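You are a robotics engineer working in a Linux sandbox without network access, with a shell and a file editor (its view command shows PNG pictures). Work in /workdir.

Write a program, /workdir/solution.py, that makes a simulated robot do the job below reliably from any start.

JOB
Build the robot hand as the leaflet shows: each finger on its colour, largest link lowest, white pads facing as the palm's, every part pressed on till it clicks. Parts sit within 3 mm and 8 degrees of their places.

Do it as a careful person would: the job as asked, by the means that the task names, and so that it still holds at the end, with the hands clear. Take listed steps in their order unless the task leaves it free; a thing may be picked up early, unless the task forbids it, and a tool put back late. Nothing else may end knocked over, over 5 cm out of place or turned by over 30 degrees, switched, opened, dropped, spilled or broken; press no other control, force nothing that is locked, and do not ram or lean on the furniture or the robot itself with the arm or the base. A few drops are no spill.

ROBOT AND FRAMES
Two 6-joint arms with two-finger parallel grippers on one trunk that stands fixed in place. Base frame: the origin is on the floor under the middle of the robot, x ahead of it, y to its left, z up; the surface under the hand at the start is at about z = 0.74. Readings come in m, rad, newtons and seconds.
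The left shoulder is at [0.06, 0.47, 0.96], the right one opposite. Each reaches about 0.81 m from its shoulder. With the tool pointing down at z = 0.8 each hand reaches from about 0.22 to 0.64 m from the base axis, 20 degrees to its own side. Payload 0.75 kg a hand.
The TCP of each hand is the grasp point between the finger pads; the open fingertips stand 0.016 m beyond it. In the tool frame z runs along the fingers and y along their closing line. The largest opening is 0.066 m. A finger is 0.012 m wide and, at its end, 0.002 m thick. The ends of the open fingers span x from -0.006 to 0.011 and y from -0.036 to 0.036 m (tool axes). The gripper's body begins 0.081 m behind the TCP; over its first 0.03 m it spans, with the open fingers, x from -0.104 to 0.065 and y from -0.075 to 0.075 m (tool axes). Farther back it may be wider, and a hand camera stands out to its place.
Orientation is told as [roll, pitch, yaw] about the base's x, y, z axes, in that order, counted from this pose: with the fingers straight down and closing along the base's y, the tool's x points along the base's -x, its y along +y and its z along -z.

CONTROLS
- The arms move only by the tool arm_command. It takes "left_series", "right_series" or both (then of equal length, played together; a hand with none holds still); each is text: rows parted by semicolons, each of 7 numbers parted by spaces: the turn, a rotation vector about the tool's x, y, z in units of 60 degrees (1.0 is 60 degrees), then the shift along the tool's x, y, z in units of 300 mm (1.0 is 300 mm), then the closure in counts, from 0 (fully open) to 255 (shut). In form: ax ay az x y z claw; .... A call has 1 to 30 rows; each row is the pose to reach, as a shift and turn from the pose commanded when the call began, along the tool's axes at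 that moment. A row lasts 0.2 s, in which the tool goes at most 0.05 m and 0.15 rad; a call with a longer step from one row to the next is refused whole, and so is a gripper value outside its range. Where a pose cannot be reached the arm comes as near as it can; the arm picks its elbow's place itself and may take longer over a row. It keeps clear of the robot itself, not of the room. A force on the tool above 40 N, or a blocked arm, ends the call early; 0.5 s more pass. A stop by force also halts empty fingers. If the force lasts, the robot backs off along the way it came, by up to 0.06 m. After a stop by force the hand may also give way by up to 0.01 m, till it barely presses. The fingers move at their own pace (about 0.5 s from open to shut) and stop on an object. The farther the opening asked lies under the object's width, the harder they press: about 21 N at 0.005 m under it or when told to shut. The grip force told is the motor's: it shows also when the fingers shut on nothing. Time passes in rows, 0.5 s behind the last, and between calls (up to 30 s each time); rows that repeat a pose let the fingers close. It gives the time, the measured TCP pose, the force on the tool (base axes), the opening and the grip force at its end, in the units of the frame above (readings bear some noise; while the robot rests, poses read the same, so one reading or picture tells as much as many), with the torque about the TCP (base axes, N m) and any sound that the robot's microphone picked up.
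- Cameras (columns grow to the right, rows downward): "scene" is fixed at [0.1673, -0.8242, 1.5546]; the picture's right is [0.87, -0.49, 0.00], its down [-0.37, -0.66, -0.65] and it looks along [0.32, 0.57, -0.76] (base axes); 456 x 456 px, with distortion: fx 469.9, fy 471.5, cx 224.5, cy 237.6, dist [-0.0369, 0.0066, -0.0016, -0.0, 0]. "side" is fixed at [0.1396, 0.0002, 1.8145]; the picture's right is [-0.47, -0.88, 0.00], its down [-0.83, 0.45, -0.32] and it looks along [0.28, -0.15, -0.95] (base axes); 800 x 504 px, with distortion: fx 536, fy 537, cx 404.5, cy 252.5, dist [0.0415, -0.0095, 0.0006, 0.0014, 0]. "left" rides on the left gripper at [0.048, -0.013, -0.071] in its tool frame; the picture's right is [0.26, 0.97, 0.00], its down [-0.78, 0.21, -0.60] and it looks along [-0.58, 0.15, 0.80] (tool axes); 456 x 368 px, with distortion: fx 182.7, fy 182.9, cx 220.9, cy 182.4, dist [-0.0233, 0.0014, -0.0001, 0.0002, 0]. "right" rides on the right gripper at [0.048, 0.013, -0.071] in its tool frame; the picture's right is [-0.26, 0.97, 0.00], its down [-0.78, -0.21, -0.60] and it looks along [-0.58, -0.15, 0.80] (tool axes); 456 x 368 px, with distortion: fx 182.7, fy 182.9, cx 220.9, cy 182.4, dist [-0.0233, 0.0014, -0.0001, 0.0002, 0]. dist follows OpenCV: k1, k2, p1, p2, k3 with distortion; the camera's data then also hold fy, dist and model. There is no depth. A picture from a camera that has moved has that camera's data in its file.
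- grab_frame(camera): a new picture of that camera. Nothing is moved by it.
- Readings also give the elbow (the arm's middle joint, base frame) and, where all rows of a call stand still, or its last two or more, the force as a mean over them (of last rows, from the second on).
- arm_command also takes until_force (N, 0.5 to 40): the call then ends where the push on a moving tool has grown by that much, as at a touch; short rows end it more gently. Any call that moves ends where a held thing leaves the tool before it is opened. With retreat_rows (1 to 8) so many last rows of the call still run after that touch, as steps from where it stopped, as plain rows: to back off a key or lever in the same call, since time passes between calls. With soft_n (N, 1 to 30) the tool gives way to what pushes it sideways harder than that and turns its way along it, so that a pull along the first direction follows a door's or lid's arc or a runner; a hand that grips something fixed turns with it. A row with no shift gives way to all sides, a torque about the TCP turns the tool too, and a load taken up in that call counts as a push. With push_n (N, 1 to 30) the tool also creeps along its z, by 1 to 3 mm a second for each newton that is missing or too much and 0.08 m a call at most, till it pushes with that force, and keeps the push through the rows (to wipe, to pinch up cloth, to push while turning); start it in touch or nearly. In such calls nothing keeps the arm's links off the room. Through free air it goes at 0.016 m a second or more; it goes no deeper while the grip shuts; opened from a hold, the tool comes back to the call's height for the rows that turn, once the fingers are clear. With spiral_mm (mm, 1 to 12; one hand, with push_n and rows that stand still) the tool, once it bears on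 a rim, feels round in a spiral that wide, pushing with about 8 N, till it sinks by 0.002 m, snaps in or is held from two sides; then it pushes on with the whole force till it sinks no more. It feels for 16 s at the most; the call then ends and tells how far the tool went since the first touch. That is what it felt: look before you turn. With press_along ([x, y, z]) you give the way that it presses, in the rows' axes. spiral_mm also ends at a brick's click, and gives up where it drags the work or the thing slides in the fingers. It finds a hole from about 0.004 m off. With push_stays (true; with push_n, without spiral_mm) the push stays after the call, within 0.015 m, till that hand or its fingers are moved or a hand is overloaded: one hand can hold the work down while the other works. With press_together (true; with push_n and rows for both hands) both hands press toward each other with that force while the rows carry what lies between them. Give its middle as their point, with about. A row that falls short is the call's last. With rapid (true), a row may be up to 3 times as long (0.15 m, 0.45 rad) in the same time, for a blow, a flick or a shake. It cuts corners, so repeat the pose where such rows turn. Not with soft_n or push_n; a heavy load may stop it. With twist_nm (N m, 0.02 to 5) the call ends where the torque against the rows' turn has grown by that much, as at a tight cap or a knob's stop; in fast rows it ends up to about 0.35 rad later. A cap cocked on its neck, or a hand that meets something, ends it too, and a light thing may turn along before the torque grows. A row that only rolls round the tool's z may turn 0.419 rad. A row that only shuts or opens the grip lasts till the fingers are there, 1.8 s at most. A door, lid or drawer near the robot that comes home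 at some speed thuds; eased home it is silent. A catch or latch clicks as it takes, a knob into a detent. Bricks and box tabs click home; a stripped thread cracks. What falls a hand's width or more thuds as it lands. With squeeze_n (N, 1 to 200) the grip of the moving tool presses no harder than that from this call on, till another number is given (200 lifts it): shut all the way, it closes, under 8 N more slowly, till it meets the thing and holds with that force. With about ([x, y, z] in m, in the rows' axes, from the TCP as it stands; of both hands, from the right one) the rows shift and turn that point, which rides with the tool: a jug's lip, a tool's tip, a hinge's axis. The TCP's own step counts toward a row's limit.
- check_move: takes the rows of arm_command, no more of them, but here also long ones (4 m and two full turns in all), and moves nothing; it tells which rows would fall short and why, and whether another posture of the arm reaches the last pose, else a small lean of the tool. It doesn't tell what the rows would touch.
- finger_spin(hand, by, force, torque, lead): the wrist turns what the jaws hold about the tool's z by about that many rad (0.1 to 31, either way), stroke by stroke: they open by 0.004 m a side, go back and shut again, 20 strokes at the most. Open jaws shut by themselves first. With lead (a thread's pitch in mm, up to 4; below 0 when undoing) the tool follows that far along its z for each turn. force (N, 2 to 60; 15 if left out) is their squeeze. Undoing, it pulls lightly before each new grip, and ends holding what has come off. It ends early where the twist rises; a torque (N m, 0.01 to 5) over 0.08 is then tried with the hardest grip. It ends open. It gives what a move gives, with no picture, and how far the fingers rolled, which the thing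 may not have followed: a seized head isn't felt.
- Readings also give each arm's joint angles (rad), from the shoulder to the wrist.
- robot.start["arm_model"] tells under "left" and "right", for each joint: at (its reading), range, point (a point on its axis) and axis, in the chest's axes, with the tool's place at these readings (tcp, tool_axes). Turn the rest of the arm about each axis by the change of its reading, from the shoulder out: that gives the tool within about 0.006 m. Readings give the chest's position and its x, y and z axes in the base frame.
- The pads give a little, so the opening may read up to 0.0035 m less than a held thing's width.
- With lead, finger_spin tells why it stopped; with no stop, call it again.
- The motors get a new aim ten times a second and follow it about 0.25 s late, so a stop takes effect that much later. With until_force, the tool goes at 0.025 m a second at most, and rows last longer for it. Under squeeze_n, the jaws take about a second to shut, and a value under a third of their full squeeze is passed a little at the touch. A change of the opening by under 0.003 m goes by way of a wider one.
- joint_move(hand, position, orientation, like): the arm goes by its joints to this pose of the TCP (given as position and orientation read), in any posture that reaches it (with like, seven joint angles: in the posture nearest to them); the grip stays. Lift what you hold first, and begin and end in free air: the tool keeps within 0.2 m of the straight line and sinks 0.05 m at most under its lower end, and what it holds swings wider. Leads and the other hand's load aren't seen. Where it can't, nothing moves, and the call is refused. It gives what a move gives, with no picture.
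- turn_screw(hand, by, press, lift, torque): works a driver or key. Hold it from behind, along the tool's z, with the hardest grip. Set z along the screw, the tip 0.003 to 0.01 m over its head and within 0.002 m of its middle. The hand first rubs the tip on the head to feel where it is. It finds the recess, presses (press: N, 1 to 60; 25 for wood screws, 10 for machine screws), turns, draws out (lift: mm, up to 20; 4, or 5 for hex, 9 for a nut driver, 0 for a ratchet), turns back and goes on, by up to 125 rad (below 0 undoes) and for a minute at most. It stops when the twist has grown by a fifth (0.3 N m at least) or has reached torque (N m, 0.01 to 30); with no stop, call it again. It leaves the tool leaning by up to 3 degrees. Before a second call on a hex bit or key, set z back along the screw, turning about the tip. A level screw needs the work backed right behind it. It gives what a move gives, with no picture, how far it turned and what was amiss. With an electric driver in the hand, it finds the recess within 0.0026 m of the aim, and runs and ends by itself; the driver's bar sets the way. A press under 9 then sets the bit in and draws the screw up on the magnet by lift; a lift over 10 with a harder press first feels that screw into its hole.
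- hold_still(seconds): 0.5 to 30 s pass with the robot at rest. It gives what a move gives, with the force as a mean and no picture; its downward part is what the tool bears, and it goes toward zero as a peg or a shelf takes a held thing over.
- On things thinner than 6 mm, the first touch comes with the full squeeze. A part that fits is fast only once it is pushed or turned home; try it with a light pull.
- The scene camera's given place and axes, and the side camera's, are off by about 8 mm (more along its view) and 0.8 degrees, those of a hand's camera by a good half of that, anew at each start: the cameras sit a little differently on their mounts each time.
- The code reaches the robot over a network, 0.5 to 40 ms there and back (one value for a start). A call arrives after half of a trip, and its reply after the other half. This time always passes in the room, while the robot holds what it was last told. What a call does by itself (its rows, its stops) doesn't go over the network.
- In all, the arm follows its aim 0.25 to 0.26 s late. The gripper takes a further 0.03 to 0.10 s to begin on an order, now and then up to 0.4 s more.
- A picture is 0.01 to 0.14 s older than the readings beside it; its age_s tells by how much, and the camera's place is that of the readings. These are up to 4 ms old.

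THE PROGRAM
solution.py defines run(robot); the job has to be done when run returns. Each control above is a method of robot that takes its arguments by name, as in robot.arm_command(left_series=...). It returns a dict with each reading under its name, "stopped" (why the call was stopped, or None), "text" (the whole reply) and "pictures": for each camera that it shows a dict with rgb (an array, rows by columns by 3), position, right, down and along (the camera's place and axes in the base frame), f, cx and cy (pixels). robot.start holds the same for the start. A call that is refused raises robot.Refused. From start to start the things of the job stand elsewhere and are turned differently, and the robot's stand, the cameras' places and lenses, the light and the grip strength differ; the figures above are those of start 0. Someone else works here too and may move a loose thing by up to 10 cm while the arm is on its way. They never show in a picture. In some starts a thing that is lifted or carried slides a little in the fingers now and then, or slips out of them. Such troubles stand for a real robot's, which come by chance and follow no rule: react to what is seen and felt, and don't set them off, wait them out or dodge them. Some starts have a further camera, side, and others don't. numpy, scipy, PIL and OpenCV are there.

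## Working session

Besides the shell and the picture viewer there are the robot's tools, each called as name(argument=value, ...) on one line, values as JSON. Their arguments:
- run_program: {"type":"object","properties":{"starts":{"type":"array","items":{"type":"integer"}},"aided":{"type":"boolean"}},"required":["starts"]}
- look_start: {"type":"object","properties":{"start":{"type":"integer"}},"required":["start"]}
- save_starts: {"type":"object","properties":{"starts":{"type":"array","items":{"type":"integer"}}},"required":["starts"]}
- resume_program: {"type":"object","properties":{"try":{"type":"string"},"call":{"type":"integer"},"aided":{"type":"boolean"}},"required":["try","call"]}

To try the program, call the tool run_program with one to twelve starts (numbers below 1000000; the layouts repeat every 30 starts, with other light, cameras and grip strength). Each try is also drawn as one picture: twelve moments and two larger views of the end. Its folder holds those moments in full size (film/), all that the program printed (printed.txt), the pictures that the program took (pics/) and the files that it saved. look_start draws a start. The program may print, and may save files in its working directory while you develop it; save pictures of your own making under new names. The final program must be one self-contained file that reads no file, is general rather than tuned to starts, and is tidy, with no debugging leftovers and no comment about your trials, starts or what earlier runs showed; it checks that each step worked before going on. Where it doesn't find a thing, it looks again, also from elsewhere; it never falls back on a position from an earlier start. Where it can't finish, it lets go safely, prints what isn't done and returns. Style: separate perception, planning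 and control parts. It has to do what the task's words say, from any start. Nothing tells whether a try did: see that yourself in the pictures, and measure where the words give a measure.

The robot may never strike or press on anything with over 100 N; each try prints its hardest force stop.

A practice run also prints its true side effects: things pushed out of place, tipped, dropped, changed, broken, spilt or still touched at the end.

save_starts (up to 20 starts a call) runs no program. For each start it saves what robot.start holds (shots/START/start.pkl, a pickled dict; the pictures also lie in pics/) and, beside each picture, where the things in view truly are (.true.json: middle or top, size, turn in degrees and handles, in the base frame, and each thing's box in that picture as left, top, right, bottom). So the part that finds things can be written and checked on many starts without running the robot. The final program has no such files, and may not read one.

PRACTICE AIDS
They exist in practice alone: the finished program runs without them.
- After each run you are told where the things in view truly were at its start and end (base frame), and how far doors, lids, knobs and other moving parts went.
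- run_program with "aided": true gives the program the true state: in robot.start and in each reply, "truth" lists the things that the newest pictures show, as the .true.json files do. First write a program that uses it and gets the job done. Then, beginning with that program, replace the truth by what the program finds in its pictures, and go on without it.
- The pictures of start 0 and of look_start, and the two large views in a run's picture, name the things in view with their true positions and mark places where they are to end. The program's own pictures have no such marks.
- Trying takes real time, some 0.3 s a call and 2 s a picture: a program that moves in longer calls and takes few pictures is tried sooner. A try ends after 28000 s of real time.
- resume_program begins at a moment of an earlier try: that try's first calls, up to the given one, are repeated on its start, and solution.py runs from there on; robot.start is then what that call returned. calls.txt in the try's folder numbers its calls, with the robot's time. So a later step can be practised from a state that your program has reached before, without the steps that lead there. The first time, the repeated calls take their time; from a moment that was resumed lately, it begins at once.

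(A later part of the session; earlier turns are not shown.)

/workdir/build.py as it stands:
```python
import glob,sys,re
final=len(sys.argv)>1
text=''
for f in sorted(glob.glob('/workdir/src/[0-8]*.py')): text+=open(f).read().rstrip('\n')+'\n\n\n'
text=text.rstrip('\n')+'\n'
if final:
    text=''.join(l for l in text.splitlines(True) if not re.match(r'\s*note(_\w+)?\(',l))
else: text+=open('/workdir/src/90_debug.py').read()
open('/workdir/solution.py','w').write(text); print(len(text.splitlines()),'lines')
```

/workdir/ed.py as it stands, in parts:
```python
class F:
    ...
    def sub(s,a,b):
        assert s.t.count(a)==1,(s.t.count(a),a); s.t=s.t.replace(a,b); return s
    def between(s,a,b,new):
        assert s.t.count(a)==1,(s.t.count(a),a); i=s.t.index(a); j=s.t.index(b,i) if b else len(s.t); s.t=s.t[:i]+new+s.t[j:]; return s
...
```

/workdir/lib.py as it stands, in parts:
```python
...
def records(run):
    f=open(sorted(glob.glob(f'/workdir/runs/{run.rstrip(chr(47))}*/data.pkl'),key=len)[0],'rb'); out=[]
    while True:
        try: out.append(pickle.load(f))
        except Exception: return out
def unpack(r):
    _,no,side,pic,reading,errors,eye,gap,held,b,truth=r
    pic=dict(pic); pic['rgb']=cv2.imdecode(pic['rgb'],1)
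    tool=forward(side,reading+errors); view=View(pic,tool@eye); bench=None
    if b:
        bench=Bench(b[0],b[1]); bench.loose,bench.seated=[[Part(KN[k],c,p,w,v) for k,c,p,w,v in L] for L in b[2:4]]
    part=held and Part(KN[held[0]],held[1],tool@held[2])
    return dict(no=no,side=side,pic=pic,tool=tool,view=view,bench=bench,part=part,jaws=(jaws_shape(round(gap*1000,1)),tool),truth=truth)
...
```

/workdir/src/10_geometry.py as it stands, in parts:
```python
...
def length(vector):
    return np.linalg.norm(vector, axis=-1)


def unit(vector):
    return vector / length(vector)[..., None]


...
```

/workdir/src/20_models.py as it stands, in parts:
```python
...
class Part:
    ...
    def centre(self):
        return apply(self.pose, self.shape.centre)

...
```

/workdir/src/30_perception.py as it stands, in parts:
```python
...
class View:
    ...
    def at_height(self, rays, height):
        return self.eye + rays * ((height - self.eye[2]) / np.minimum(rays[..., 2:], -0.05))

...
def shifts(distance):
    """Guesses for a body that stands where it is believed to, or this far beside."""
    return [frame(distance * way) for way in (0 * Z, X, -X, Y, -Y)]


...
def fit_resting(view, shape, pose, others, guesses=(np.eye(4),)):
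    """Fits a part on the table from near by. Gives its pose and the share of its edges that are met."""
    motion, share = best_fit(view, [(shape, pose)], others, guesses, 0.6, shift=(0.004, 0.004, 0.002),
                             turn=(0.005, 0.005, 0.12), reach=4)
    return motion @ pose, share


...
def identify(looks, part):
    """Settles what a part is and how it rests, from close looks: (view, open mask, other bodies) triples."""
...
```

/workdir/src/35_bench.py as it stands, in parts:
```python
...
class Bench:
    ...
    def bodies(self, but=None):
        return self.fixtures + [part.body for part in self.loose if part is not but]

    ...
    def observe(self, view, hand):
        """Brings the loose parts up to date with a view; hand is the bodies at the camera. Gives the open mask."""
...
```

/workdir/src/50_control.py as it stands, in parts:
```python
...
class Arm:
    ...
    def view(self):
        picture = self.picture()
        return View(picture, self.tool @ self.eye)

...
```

```bash
cd /workdir; sed -n '/^class Grasp/,$p' src/40_planning.py; cat ed.py
```

```text
class Grasp:
    """A way to hold a part: the arm, the tool's pose in the part's frame, and the part's width between the jaws."""
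    side: str
    way: tuple              # what it was planned as
    tool: np.ndarray
    width: float
    span: float             # what it takes up between the jaws, if they meet it askew
    cost: float
    square: bool            # whether it is fit for pressing the part on

    @property
    def gap(self):
        return min(self.span + 2 * JAW_SPARE, OPEN_GAP)


@dataclass
class Step:
    """Take the part, as if it had the pose source, and bring it to the pose target: its seat, or a spot between."""
    grasp: Grasp
    source: np.ndarray
    target: np.ndarray
    final: bool
    cost: float


def grasp_on(kind, side, quarters, height, tilt, sway=0, twist=0):
    """The grasp on a pair of a part's faces, at this share of its height. The three angles are in degrees."""
    corners = part_shape(kind, RED).corners
    facing = turned(Z * quarters * np.pi / 2)
    extent = corners @ facing[:, 1]
    pinch = facing[:, 1] * (extent.max() + extent.min()) / 2 + Z * height * kind.height / 1000
    rotation = facing @ turned(Z * twist * DEGREE) @ turned(X * sway * DEGREE) @ turned(Y * tilt * DEGREE) @ DOWN
    square = sway == twist == 0 and abs(tilt) < 55
    cost = ((min(abs(tilt), 60) / 35) ** 2 + (sway / 15) ** 2 + (twist / 20) ** 2 + 0.3 * (height != kind.grips[0])
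            + (0 if square else ASKEW_COST))
    return Grasp(side, (kind, side, quarters, tilt, sway, twist), frame(pinch - rotation @ PINCH, rotation),
                 np.ptp(extent), 2 * np.abs((corners - pinch) @ rotation[:, 1]).max(), cost, square)


@functools.cache
def square_grasps(kind):
    ways = itertools.product(SIDES, range(4), kind.grips, (0, 15, -15, 30, -30, 42, -42, 52, -52))
    return [grasp_on(kind, *way) for way in ways]


@functools.cache
def askew_grasps(kind):
    """Grasps that will do to fetch a part out of a tight place, or to turn one that lies."""
    tilts = [sign * tilt for tilt in (10, 22, 33, 42, 47, 52, 57, 72, 90) for sign in (1, -1)]
    ways = itertools.product(SIDES, range(4), [np.mean(kind.grips)], tilts, (0, 12, -12, 20, -20), (0, 14, -14))
    return [grasp_on(kind, *way) for way in ways]


def grasp_in_hand(planned, kind, held):
    """The grasp that has come of a planned one, the part having this pose in the tool frame."""
    tool = inverse(held)
    pinch = apply(tool, PINCH) * 1000
    square = (planned.square and length(pinch[:2]) < 0.25 * kind.width and abs(tool[2, 1]) < 0.1 and tool[2, 2] < -0.5
              and 0.2 < pinch[2] / kind.height < kind.grips[1] + 0.14)
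    return dataclasses.replace(planned, tool=tool, square=square)


def has_slid(planned, actual):
    slide = inverse(planned.tool) @ actual.tool
    return length(apply(slide, PINCH) - PINCH) > 0.005 or length(turn_of(slide[:3, :3])) > 7 * DEGREE


def hovering(grip):
    """The tool's pose over a grip, from which the camera has the part in its picture."""
    return raised(grip, HOVER - 0.035 * max(-grip[2, 0], 0))


def alike(kind, pose):
    """The poses that are as good as this one."""
    turns = (0, 30, 60) if kind is FINGERTIP else (0,)
    return np.array([pose @ frame(rotation=turned(Z * turn * DEGREE)) for turn in turns])


class Stances:
    """What it costs to hold a part at each of some poses with each grasp. Clearance is checked only when it matters.

    Without obstacles, all are free.
    """

    def __init__(self, grasps, poses, obstacles=None, lift=HOVER):
        self.grasps, self.poses, self.obstacles, self.lift = grasps, poses, obstacles, lift
        self.costs = np.zeros((len(grasps), len(poses)))
        self.checked = np.full(self.costs.shape, obstacles is None)
        for side in {grasp.side for grasp in grasps if obstacles}:
            its = [i for i, grasp in enumerate(grasps) if grasp.side == side]
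            tools = poses @ np.array([grasps[i].tool for i in its])[:, None]
            self.costs[its] = np.maximum(strain(backward(side, tools)), strain(backward(side, raised(tools, lift))))

    def charged(self, surcharge=lambda grasp: 0):
        """Adds what the grasps themselves cost."""
        self.costs += np.array([grasp.cost + surcharge(grasp) for grasp in self.grasps])[:, None]
        return self

    def holds(self, grasp, pose):
        """Whether the cost of this grasp at this pose (both by number) is final already; it is afterwards."""
        if self.checked[grasp, pose]:
            return True
        self.checked[grasp, pose] = True
        side, tool, gap = self.grasps[grasp].side, self.poses[pose] @ self.grasps[grasp].tool, self.grasps[grasp].gap
        room = ROOMY
        for height in (0, 0.02, 0.045, self.lift):
            room = min(room, self.obstacles.room(side, backward(side, raised(tool, height)), gap))
            if room < -0.001:
                self.costs[grasp, pose] = np.inf
                return False
        self.costs[grasp, pose] += 2.5 * max(1 - room / 0.011, 0) ** 2 + LAST_RESORT * (room < 0.002)
        return False

    def cheapest(self, count):
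        """So many of the cheapest grasps that have room, with their costs."""
        while True:
            best = [(grasp, self.costs[grasp].argmin()) for grasp in np.argsort(self.costs.min(1))[:count]]
            best = [which for which in best if np.isfinite(self.costs[which])]
            if all([self.holds(*which) for which in best]):
                return [(self.grasps[grasp], self.costs[grasp, pose]) for grasp, pose in best]


def best_step(sources, seats, spots=None, again=None):
    """The first step of the cheapest way to a seat, or None.

    With spots the way leads over one of them, where the part is taken up as again tells. Without again, the spot is
    one that is near to the seat.
    """
    while True:
        taking = sources.costs.min(1)[:, None]
        if spots is None:
            totals = taking + seats.costs
        elif again is None:
            totals = taking + spots.costs + 10 * length((spots.poses - seats.poses[0])[:, :2, 3]) + LAST_RESORT
        else:
            onward = again.costs + (seats.costs.min(1) + [grasp.cost for grasp in seats.grasps])[:, None]
            totals = taking + spots.costs + onward.min(0) + RELAY_COST
        if not np.isfinite(totals).any():
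            return None
        grasp, target = np.unravel_index(totals.argmin(), totals.shape)
        source = sources.costs[grasp].argmin()
        needs = [(sources, grasp, source), (spots or seats, grasp, target)]
        if again is not None:
            second = onward[:, target].argmin()
            needs += [(seats, second, seats.costs[second].argmin()), (again, second, target)]
        if all(stances.holds(*which) for stances, *which in needs):
            return Step(sources.grasps[grasp], sources.poses[source], (spots or seats).poses[target], spots is None,
                        totals[grasp, target])


def free_spots(bench, part, rotation):
    """Poses in which the part, turned like this but for its heading, could rest well apart from everything else."""
    places = np.mgrid[0.23:0.56:0.04, -0.36:0.37:0.04, TABLE:TABLE + 1].reshape(3, -1).T
    places = places[bench.on_table(places, 0.045)]
    for shunned in bench.shunned:
        places = places[length((places - shunned)[:, :2]) > 0.06]
    others = Obstacles(bench.bodies()).tree
    gaps = np.min([others.query(places + Z * height)[0] for height in (0.01, 0.04)], axis=0)
    places = places[gaps >= min(0.048, np.sort(gaps)[-10])]
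    poses = [resting(part.kind, turned(Z * turn) @ rotation, np.zeros(2)) for turn in np.arange(12) * np.pi / 6]
    return np.array([frame(place * (1, 1, 0)) @ pose for place in places for pose in poses])


def plan(bench, part, seat, surcharge, held=None, later=None):
    """The next step on the part's way to its seat, or None.

    surcharge gives an extra cost for a grasp; held is the grasp that holds the part already. With later, the
    obstacles at the time when its turn comes, the step only brings it to a spot from which it can be taken then.
    """
    now, built, squares = Obstacles(bench.bodies(but=part)), Obstacles(bench.fixtures), square_grasps(part.kind)
    poses, seats = alike(part.kind, part.pose), Stances(squares, alike(part.kind, seat), built, PEEP)
    seats.costs += [[bench.misses[grasp.side] + bench.misses[grasp.way]] for grasp in squares]

    def relays(sources, rotation, onward):
        places = free_spots(bench, part, rotation)
        spots = Stances(sources.grasps, places, now)
        again = spots if sources.grasps is squares and not later else Stances(squares, places, later or now)
        return best_step(sources, onward, spots, again) or best_step(sources, onward, spots)

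    def options():
        """Ever more roundabout steps, each with the cost under which no further one need be sought."""
        sources = Stances([held], poses) if held else Stances(squares, poses, now).charged(surcharge)
        if not later and (not held or held.square):
            yield best_step(sources, Stances([held], seats.poses, built, PEEP) if held else seats), RELAY_COST
        yield relays(sources, RESTS[0], seats), LAST_RESORT
        if not held:
            grasps = Stances(askew_grasps(part.kind), poses, now).charged(surcharge).cheapest(24)
            sources = Stances([grasp for grasp, _ in grasps], poses, now).charged(surcharge)
            yield relays(sources, RESTS[0], seats), np.inf
        if held or not part.upright:
            rotation = DOWN @ held.tool[:3, :3].T if held else part.pose[:3, :3]
            yield relays(sources, rotation, Stances(squares, seats.poses)), np.inf

    best = None
    for step, enough in options():
        best = min(filter(None, (best, step)), key=lambda option: option.cost, default=None)
        if best and best.cost < enough:
            break
    return best


def obstacles_at_turn_of(bench, part):
    """The obstacles as they will be, at the worst, when this part's turn comes."""
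    layer = LAYERS.index(part.kind)
    built = [(part_shape(kind, colour), seat_of(bench.palm, colour, kind)) for kind in LAYERS[:layer + 1]
             for colour in bench.open_seats(kind) if (kind, colour) != (part.kind, part.colour)]
    waiting = [other.body for other in bench.loose if other is not part and LAYERS.index(other.kind) > layer]
    return Obstacles(bench.fixtures + built + waiting)


def taking_cost(part, obstacles, grasps):
    """What the easiest of these ways to take the part costs."""
    cheapest = Stances(grasps, alike(part.kind, part.pose), obstacles).charged().cheapest(1)
    return cheapest[0][1] if cheapest else np.inf


# ---- Feeling for the peg ---------------------------------------------------------------------------------------------

def next_aim(seen, tried):
    """Where the peg is likeliest to be caught, given where it was seen and the places where it was missed."""
    places = seen + np.mgrid[-0.006:0.0061:0.0005, -0.006:0.0061:0.0005, 0:1].reshape(3, -1).T
    odds = 1 / (1 + (length(places - seen) / 0.002) ** 2) ** 2.5

    def caught(offsets):
        return 1 / (1 + (length(offsets[..., :2]) / 0.0019) ** 8)

    for place in tried:
        odds *= 1 - 0.95 * caught(places - place)
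    return places[(caught(places[:, None] - places) @ odds).argmax()]
class F:
    def __init__(s,name):
        import glob; s.p=glob.glob(f'/workdir/src/{name}*')[0]; s.t=open(s.p).read()
    def sub(s,a,b):
        assert s.t.count(a)==1,(s.t.count(a),a); s.t=s.t.replace(a,b); return s
    def between(s,a,b,new):
        assert s.t.count(a)==1,(s.t.count(a),a); i=s.t.index(a); j=s.t.index(b,i) if b else len(s.t); s.t=s.t[:i]+new+s.t[j:]; return s
    def __enter__(s): return s
    def __exit__(s,e,*a):
        if not e: open(s.p,'w').write(s.t)
```

```bash
cd /workdir; cat > /tmp/e.py <<'EOF'
import sys; sys.path.append('/workdir')
from ed import F
with F('35') as f:
    f.sub("            self.merge(part, 0.018 + 0.03 * length(part.centre - view.eye))\n","            self.merge(part, view, hand)\n")
    f.between("    def merge(self, part, reach):","        part.doubtful = self.tumbled",'''    def merge(self, part, view, hand):
        """Enters a part that the view shows. One look overrules a study only if the studied outline is not there."""
        def off(other):
            """Measured at the other's height, since a lying part can pass for an upright one on its line of sight."""
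            return length(view.at_height(unit(part.centre - view.eye), other.centre[2]) - other.centre)

        def apart(other):
            return off(other) - 0.01 * (str(other) == str(part))

''')
    f.sub("apart(known) > reach:","apart(known) > 0.018 + 0.03 * length(part.centre - view.eye):")
    f.sub("""        elif known.studied and known.colour == part.colour and length((part.centre - known.centre)[:2]) < 0.012:
""","""        elif known.studied and (known.colour == part.colour and off(known) < 0.012
                                or better and is_there(view, known, hand + self.bodies(but=known))):
""")
    f.sub("    def merge(self, part, view, hand):",'''    def forget_doubles(self, part):
        """Forgets the parts of this one's colour that cannot be where they were seen, since it is there."""
        self.loose = [other for other in self.loose
                      if other is part or other.colour != part.colour or length(other.centre - part.centre) > 0.016]

    def merge(self, part, view, hand):''')
with F('30') as f:
    f.sub("def weigh(view, mask, part, options):",'''def is_there(view, part, others):
    """Whether the view shows the part's outline where it should be."""
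    return fit_resting(view, *part.body, others, shifts(0.005))[1] > 0.75


def weigh(view, mask, part, options):''')
with F('60') as f:
    f.sub("            identify(looks, part)\n","            identify(looks, part)\n            self.bench.forget_doubles(part)\n")
    f.sub("""                return step
        self.setbacks[step.grasp.way] += 1
""","""                return step
        self.setbacks[step.grasp.way] += 1
        part.doubtful = share < 0.3
""")
EOF
python /tmp/e.py; grep -n "def trunk_shape" -B3 -A16 src/20_models.py; grep -n "def in_reach" -A8 src/*.py; sed -n '/^class Obstacles/,/^def route/p' src/40_planning.py; grep -n "Kind(" src/20_models.py
```

```text
118-
119-
120-@functools.cache
121:def trunk_shape():
122-    """The robot's platform and the arms' pedestals, with the berth that the arms give them; in the base frame."""
123-    pedestal = lathe([(120, 740), (120, 1000)], 12)
124-    return Shape([(box((0, 183), about(1200), (740, 844)), UNKNOWN)]
125-                 + [(pedestal + (0.06, y, 0), UNKNOWN) for y in (-0.47, 0.47)])
126-
127-
128-@functools.cache
129-def unseen_shape():
130-    """The room in which things may stand, as long as the bench has not been seen; in the base frame."""
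131-    near, far = box((140, 480), about(1600), (860, 870)), box((480, 900), about(1600), (860, 1010))
132-    return Shape([(near, UNKNOWN), (far, UNKNOWN)])
133-
134-
135-def nominal_eye(side):
136-    """The hand camera's pose in the tool frame, as drawn."""
137-    s = 1 if side == "right" else -1
src/40_planning.py:45:def in_reach(point):
src/40_planning.py-46-    return min(length(point - shoulder) for shoulder in SHOULDERS.values()) < UPPER_ARM + FOREARM + HAND
src/40_planning.py-47-
src/40_planning.py-48-
src/40_planning.py-49-def strain(joints):
src/40_planning.py-50-    """What postures cost: nothing when easy, some when stretched or twisted, infinity beyond the limits."""
src/40_planning.py-51-    cost = (2 * np.maximum(1 - joints[..., 2], 0) + 2 * np.maximum(0.6 - joints[..., 4], 0)
src/40_planning.py-52-            + 0.15 * joints[..., 3] ** 2 + 0.03 * joints[..., 5] ** 2)
src/40_planning.py-53-    return np.where(((joints > LOWEST) & (joints < HIGHEST)).all(-1), cost, np.inf)
class Obstacles:
    """What the arms keep clear of: the given bodies, the robot's own trunk and the table."""

    def __init__(self, bodies):
        self.tree = KDTree(np.vstack([np.empty((0, 3))] + [apply(pose, shape.cloud) for shape, pose in bodies]))

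    def clearance(self, shape, pose):
        """How far a body is from the bodies and the trunk, up to ROOMY."""
        centre, trunk = apply(pose, shape.centre), trunk_shape()
        local = apply(inverse(pose), self.tree.data[self.tree.query_ball_point(centre, shape.radius + ROOMY)])
        local = local[((local > shape.corners.min(0) - ROOMY) & (local < shape.corners.max(0) + ROOMY)).all(1)]
        clearance, front = shape.clearance(local).min(initial=ROOMY), trunk.corners[:, 0].max() + ROOMY
        if apply(pose, shape.corners)[:, 0].min() < front:
            points = apply(pose, shape.cloud)
            clearance = trunk.clearance(points[points[:, 0] < front]).min(initial=clearance)
        return clearance

    def room(self, side, joints, gap):
        """How far the gripper and the forearm are from everything, up to ROOMY."""
        elbow, wrist, tool, _ = arm_frames(side, joints)
        gripper = gripper_shape(round(gap * 1000))
        forearm = self.tree.query(np.linspace(elbow, wrist, 9), distance_upper_bound=ARM_RADIUS + ROOMY)[0]
        return min(self.clearance(gripper, tool), forearm.min() - ARM_RADIUS,
                   apply(tool, gripper.corners)[:, 2].min() - TABLE)


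def straight(side, start, goal):
    """The postures that take the tool from one pose to another on a straight line."""
    shift, turn = goal[:3, 3] - start[:3, 3], turn_of(goal[:3, :3] @ start[:3, :3].T)
    shares = np.linspace(0, 1, int(max(length(shift) / 0.008, length(turn) / 0.05)) + 2)[1:]
    return backward(side, np.array([frame(start[:3, 3] + s * shift, turned(s * turn) @ start[:3, :3]) for s in shares]))


def densified(path, step):
    """The same path, with no joint turning by more than the step from one posture to the next."""
    legs = [np.linspace(a, b, int(np.abs(b - a).max() / step) + 2)[1:] for a, b in zip(path, path[1:])]
    return np.vstack([path[0]] + legs)


def rise(side, joints, height):
    """Postures that take the tool straight up to a height; where the wrist can't keep it level, the wrist stays."""
    tool, path = forward(side, joints), [joints]
    for posture in straight(side, tool, raised(tool, max(height - tool[2, 3], 0))):
        if posture[4] < LOWEST[4] or np.abs(posture - path[-1])[3:].max() > 0.15:
            posture[3:] = path[-1][3:]
        path.append(np.clip(posture, np.minimum(LOWEST, joints), np.maximum(HIGHEST, joints)))


def route(side, start, goal, gap, obstacles, held=None):
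21:KNUCKLE = Kind("knuckle", 35, 30, 46)
22:LONG_LINK = Kind("long link", 28, 25, 36)
23:SHORT_LINK = Kind("short link", 24, 22, 25)
24:FINGERTIP = Kind("fingertip", 24, 24, 30, (0.4, 0.52))
```

```bash
cd /workdir; cat > t99.py <<'EOF'
# replay observe on logged pictures with lying parts taken as studied: are they kept?
from lib import *
import sys
for run,nos in (('023_start302',(34,40)),('028_start370',(83,87)),('033_start520',(35,37,57,64)),('020_start9',(119,125,127)),('020_start2',(45,))):
    for r in records(run+'/'):
        if r[0]!='pic' or r[1] not in nos: continue
        u=unpack(r); b=u['bench']; b.tumbled=True
        L=[(p,str(p),p.centre) for p in b.loose if not p.upright and length(p.centre-u['view'].eye)<0.36]
        for p,_,_ in L: p.studied=True; p.weight*=0.3
        n=len(b.loose); b.observe(u['view'],[u['jaws']]+([u['part'].body] if u['part'] else []))
        print(run,r[1],n,len(b.loose),[(s,p in b.loose,p.studied,round(1000*length(p.centre-c))) for p,s,c in L])
EOF
OMP_NUM_THREADS=1 python t99.py
```

```text
023_start302 34 12 12 [('yellow long link', True, True, 0)]
023_start302 40 12 12 [('yellow long link', True, True, 0)]
028_start370 83 7 7 [('green short link', True, True, 0)]
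028_start370 87 7 7 [('green short link', True, True, 0)]
033_start520 35 15 15 [('blue knuckle', True, True, 0), ('yellow long link', True, True, 0)]
033_start520 37 15 15 [('blue knuckle', True, True, 0), ('yellow long link', True, True, 0)]
033_start520 57 16 16 [('blue knuckle', True, True, 0), ('yellow long link', True, True, 0)]
033_start520 64 16 16 [('blue knuckle', True, True, 0), ('yellow long link', True, True, 0)]
020_start9 119 3 3 [('fingertip', True, True, 0)]
020_start9 125 3 3 [('fingertip', True, True, 0)]
020_start9 127 3 3 [('fingertip', True, True, 0)]
020_start2 45 16 19 [('yellow knuckle', True, True, 0)]
```

```bash
cd /workdir; sed -n '/^def route/,/^class Grasp/p' src/40_planning.py; cat src/50_control.py; python build.py
```

```text
def route(side, start, goal, gap, obstacles, held=None):
    """Postures that lead from one posture to another, over everything between. held: a body in the tool frame."""
    ends = forward(side, start), forward(side, goal)

    def spare(joints):
        tool = forward(side, joints)
        load = ROOMY if held is None else obstacles.clearance(held[0], tool @ held[1])
        return min(obstacles.room(side, joints, gap), load)

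    at_ends = spare(start), spare(goal)
    best, best_lack = None, np.inf
    for height in min(end[2, 3] for end in ends) + np.arange(0, 0.34, 0.04):
        path = densified(np.vstack([rise(side, start, height), rise(side, goal, height)[::-1]]), 0.04)
        lack = 0.0
        for joints in path[::2]:
            place = forward(side, joints)[:3, 3]
            wanted = min([0.03] + [at_end - 0.003 + 0.3 * length((place - end[:3, 3])[:2])
                                   for at_end, end in zip(at_ends, ends)])
            lack = max(lack, wanted - spare(joints))
            if lack >= best_lack:
                break
        if lack < best_lack:
            best, best_lack = path, lack
        if lack <= 0:
            break
    return best


# ---- Places to look from ---------------------------------------------------------------------------------------------

def viewpoints(side, target, distances):
    """All easy postures in which the hand's camera has the target in free sight, with the camera's places."""
    sight = turned(-Y * 12 * DEGREE)[:, 2]
    outward = turned(Z * heading(target - SHOULDERS[side]))
    poses = []
    for lean, sway, spin in itertools.product(range(-30, 61, 15), (-30, 0, 30), range(-135, 136, 45)):
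        rotation = (outward @ turned(-Y * lean * DEGREE) @ turned(X * sway * DEGREE) @ turned(Z * spin * DEGREE)
                    @ DOWN @ turned(Y * 12 * DEGREE))
        poses += [frame(target - rotation @ (sight * distance + nominal_eye(side)[:3, 3]), rotation)
                  for distance in distances]
    poses = np.array(poses)
    postures = backward(side, poses)
    easy = strain(postures) < 1.2
    return postures[easy], (poses @ nominal_eye(side))[easy, :3, 3]


def spread_out(postures, count):
    """So many of the postures, as unlike each other as they can be, in the order of their hand roll."""
    scaled = postures * (2, 2, 1.5, 1.5, 1.5, 0.6)
    chosen = list(strain(postures).argsort()[:1])
    while len(chosen) < min(count, len(postures)):
        chosen.append(length(scaled[:, None] - scaled[chosen]).min(1).argmax())
    return sorted(postures[chosen], key=lambda joints: joints[5])


# ---- Grasps and the ways of a part to its seat -----------------------------------------------------------------------

JAW_SPARE, HOVER, PEEP = 0.006, 0.075, 0.036
RELAY_COST, ASKEW_COST, LAST_RESORT = 3.0, 2.0, 10.0


@dataclass(eq=False)
class Grasp:
# ======================================================================================================================
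# Control
# ======================================================================================================================

# The joints are soft. Each sags under the hand's weight (rad per m of lever), and trails its command by its play.
STIFFNESS = np.array([50.0, 250.0, 170.0, 40.0, 120.0, 20.0])      # N m per rad
SAG = np.array([0, 0.042, 0.029, 0.04, 0.02, 0])
PLAY = np.array([0.0025, 0.0025, 0.0036, 0.001, 0.0024, 0.002])
PLAY_BY_LEVER = np.array([0, 0.024, 0.015, 0.06, 0.04, 0])
FAST, SLOW, GENTLE = 0.046, 0.02, 0.006     # metres per row
PRESSES, FLATTEN = (7, 11, 15, 19, 23, 27), 14      # newtons
FUNNEL, DETENT = 0.009, 0.0055      # under these heights a part has entered on its peg, and has come to its catch


class Mishap(Exception):
    """A move was cut short, or did not get where it should."""


def torques(side, joints, point, force):
    """What a force on a point of the tool frame does to each joint."""
    elbow, wrist, tool, axes = arm_frames(side, joints)
    levers = apply(tool, point) - np.array([SHOULDERS[side]] * 2 + [elbow] + [wrist] * 3)
    return (axes * np.cross(levers, force)).sum(1)


class Arm:
    """One arm. Its postures and poses are the true ones: the readings with the joints' zero errors put right."""

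    def __init__(self, robot, side):
        self.robot, self.side = robot, side
        self.errors, self.eye = np.zeros(6), nominal_eye(side)
        self.mount, self.mount_share = self.eye, 0.0
        self.bias, self.trend = np.zeros(6), np.zeros(6)
        self.opening, self.clicked = OPEN_GAP, False
        self.part, self.grasp, self.held = None, None, None     # what it holds, how, and that pose in the tool frame
        self.take(robot.start)
        self.command = self.reading

    def read(self, pose):
        return backward(self.side, pose, UPPER_ARM + FOREARM - 1e-5)

    def call(self, control, **arguments):
        try:
            reply = control(**arguments)
        except self.robot.Refused as refusal:
            raise Mishap(refusal) from refusal
        self.take(reply)
        return reply

    def take(self, reply):
        self.gap, self.force = reply[f"{self.side}_finger_gap"], np.array(reply[f"{self.side}_ft_force"])
        rotation = Rotation.from_euler("xyz", reply[f"{self.side}_orientation"]).as_matrix() @ DOWN
        self.reading = self.read(frame(reply[f"{self.side}_position"], rotation))

    @property
    def joints(self):
        return self.reading + self.errors

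    @property
    def tool(self):
        return forward(self.side, self.joints)

    @property
    def jaws(self):
        return jaws_shape(round(self.gap * 1000, 1)), self.tool

    @property
    def bodies(self):
        return [self.jaws] + ([(self.part.shape, self.tool @ self.held)] if self.part else [])

    def picture(self):
        picture = self.robot.grab_frame(camera=self.side)["pictures"][self.side]
        note_picture(self, picture)
        return picture

    def view(self):
        picture = self.picture()
        return View(picture, self.tool @ self.eye)

    def synchronise(self):
        """Gives the arm an absolute command, a little over where it is, for the relative rows to start from."""
        higher = rise(self.side, self.reading, forward(self.side, self.reading)[2, 3] + 0.01)[-1]
        pose = forward(self.side, np.clip(higher, LOWEST - 0.03, HIGHEST + 0.03))
        orientation = Rotation.from_matrix(pose[:3, :3] @ DOWN).as_euler("xyz").tolist()
        self.call(self.robot.joint_move, hand=self.side, position=pose[:3, 3].tolist(), orientation=orientation,
                  like=np.insert(self.reading, 2, 0).tolist())
        self.command = self.read(pose)

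    def send(self, commands, pace, rest=1):
        """Plays joint commands as rows of even length, at the present opening, and listens for a click."""
        commands = densified(np.vstack([self.command, commands]), 0.05)
        poses = np.array([forward(self.side, command) for command in commands])
        turns = [length(turn_of(b[:3, :3] @ a[:3, :3].T)) for a, b in zip(poses, poses[1:])]
        steps = np.maximum(length(np.diff(poses[:, :3, 3], axis=0)) / pace, np.array(turns) / min(5 * pace, 0.135))
        along = np.concatenate([[0], np.cumsum(steps + 1e-9)])
        marks = np.append(np.linspace(0, along[-1], int(along[-1]) + 2)[1:], [along[-1]] * rest)
        rows = np.column_stack([np.interp(marks, along, joint) for joint in commands.T])
        claw = round(255 * (1 - self.opening / OPEN_GAP))
        for chunk in np.array_split(rows, (len(rows) + 29) // 30):
            shifts = [inverse(forward(self.side, self.command)) @ forward(self.side, row) for row in chunk]
            numbers = [(*turn_of(shift[:3, :3]) / (60 * DEGREE), *shift[:3, 3] / 0.3) for shift in shifts]
            series = ";".join(" ".join(f"{x:.6f}" for x in row) + f" {claw}" for row in numbers)
            reply = self.call(self.robot.arm_command, **{f"{self.side}_series": series})
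            self.command = chunk[-1]
            note_move(self, len(chunk), reply)
            self.clicked |= "snap" in reply["text"] or "click" in reply["text"]
            if reply["stopped"] or "out of reach" in reply["text"]:
                self.command, self.trend = self.reading, np.zeros(6)
                raise Mishap(reply["stopped"] or "a pose is out of the arm's reach")

    def command_for(self, joints):
        """The command under which the joints come to rest in this posture, if they keep their present trend."""
        levers = torques(self.side, joints, -Z * HAND / 2, -Z)
        return joints - self.errors + self.bias - SAG * levers + self.trend * (PLAY + PLAY_BY_LEVER * np.abs(levers))

    def follow(self, path, pace=FAST, free=True):
        """Goes through the postures, taking up each joint's play where it turns round.

        What a move through free air misses its end by is made up for in the next ones.
        """
        commands, last = [], self.joints
        for before, joints in zip([last, *path], path):
            moves = np.abs(joints - last) > 0.001
            self.trend, last = np.where(moves, np.sign(joints - last), self.trend), np.where(moves, joints, last)
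            commands += [self.command_for(before), self.command_for(joints)]
        self.send(commands, pace)
        note_goal(self, path[-1], free)
        if free:
            self.bias = self.bias + 0.8 * np.clip(path[-1] - self.joints, -0.02, 0.02)

    def move(self, pose, pace=SLOW, free=True):
        self.follow(straight(self.side, self.tool, pose), pace, free)

    def lift(self, height):
        self.follow(rise(self.side, self.joints, self.tool[2, 3] + height), SLOW, free=False)

    def miss(self, pose, point=PINCH):
        return apply(self.tool, point) - apply(pose, point)

    def come_down(self, pose, within, point=PINCH):
        """Comes down on the pose from above, again if this point of the tool frame ends farther beside it than that."""
        for _ in range(3):
            self.move(raised(pose, 0.011))
            self.move(pose, GENTLE)
            if length(self.miss(pose, point)[:2]) < within:
                return
        if length(self.miss(pose, point)) > 0.005:
            raise Mishap("the arm does not get to its pose")

    def draw_up(self, pose):
        """Lifts the tool to the pose, giving way to the side where it catches on something. Whether it caught."""
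        for catches in range(3):
            self.move(pose)
            note_state(self, "drawn up", pose, PINCH)
            if self.miss(pose)[2] > -0.015:
                return catches > 0
            aside, self.bias = frame(0.007 * unit(self.force * (1, 1, 0) + 1e-9 * X)), np.zeros(6)
            self.move(aside @ raised(self.tool, -0.01), free=False)
            pose = aside @ pose
        raise Mishap("the hand is caught on something")

    def press(self, force, sink=0.0):
        """Changes the command so that the tool, once it has sunk by so much, pushes straight down with this force."""
        lack = torques(self.side, self.joints, PINCH, self.force - force * Z) / STIFFNESS
        self.send([self.command + lack + self.read(raised(self.tool, -sink)) - self.joints], GENTLE, rest=2)

    def press_on(self, goal):
        """Lowers the held part over its peg and presses ever harder. Whether it clicked; it gives up on the rim."""
        foot, self.clicked = self.held[:3, 3], False
        self.come_down(raised(goal, PEG + 0.005), 0.0012, foot)
        note_state(self, "above", goal, foot)
        self.move(raised(goal, 0.005), GENTLE, free=False)
        note_state(self, "on peg", goal, foot)
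        lowest = self.miss(goal, foot)[2]
        for force in PRESSES:
            self.press(force, np.clip(lowest, 0, 0.003))
            note_state(self, f"press {force} {self.clicked}", goal, foot)
            miss = self.miss(goal, foot)
            if self.clicked:
                self.press(FLATTEN)
                note_state(self, "flatten", goal, foot)
                return True
            if length(miss[:2]) > 0.006 or miss[2] < -0.007:
                break
            if miss[2] < lowest - 0.001:
                lowest = miss[2]
            elif miss[2] > (DETENT if force > 16 else FUNNEL):
                break
        return False

    def press_at(self, pose):
        """With the jaws shut on something that yields: brings the tool to the pose and presses down there."""
        aim = pose
        for _ in range(3):
            self.move(aim, GENTLE, free=False)
            self.press(FLATTEN)
            note_state(self, "pressed", pose, PINCH)
            beside = self.miss(pose) * (1, 1, 0)
            if length(beside) < 0.0008:
                return
            aim = frame(-0.7 * beside) @ aim

    def lower_to_touch(self):
        """Goes straight down till the tool, or what it holds, bears on something."""
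        for _ in range(40):
            if self.force[2] > 8 or min(apply(pose, shape.corners)[:, 2].min() for shape, pose in self.bodies) < TABLE:
                return
            self.move(raised(self.tool, -0.006), GENTLE, free=False)

    def relax(self):
        """Takes off all push."""
        self.trend = np.zeros(6)
        self.send([self.command_for(self.joints)], SLOW)

    def set_jaws(self, opening):
        self.opening = min(opening, OPEN_GAP)
        self.send([self.command], SLOW)
2341 lines
```

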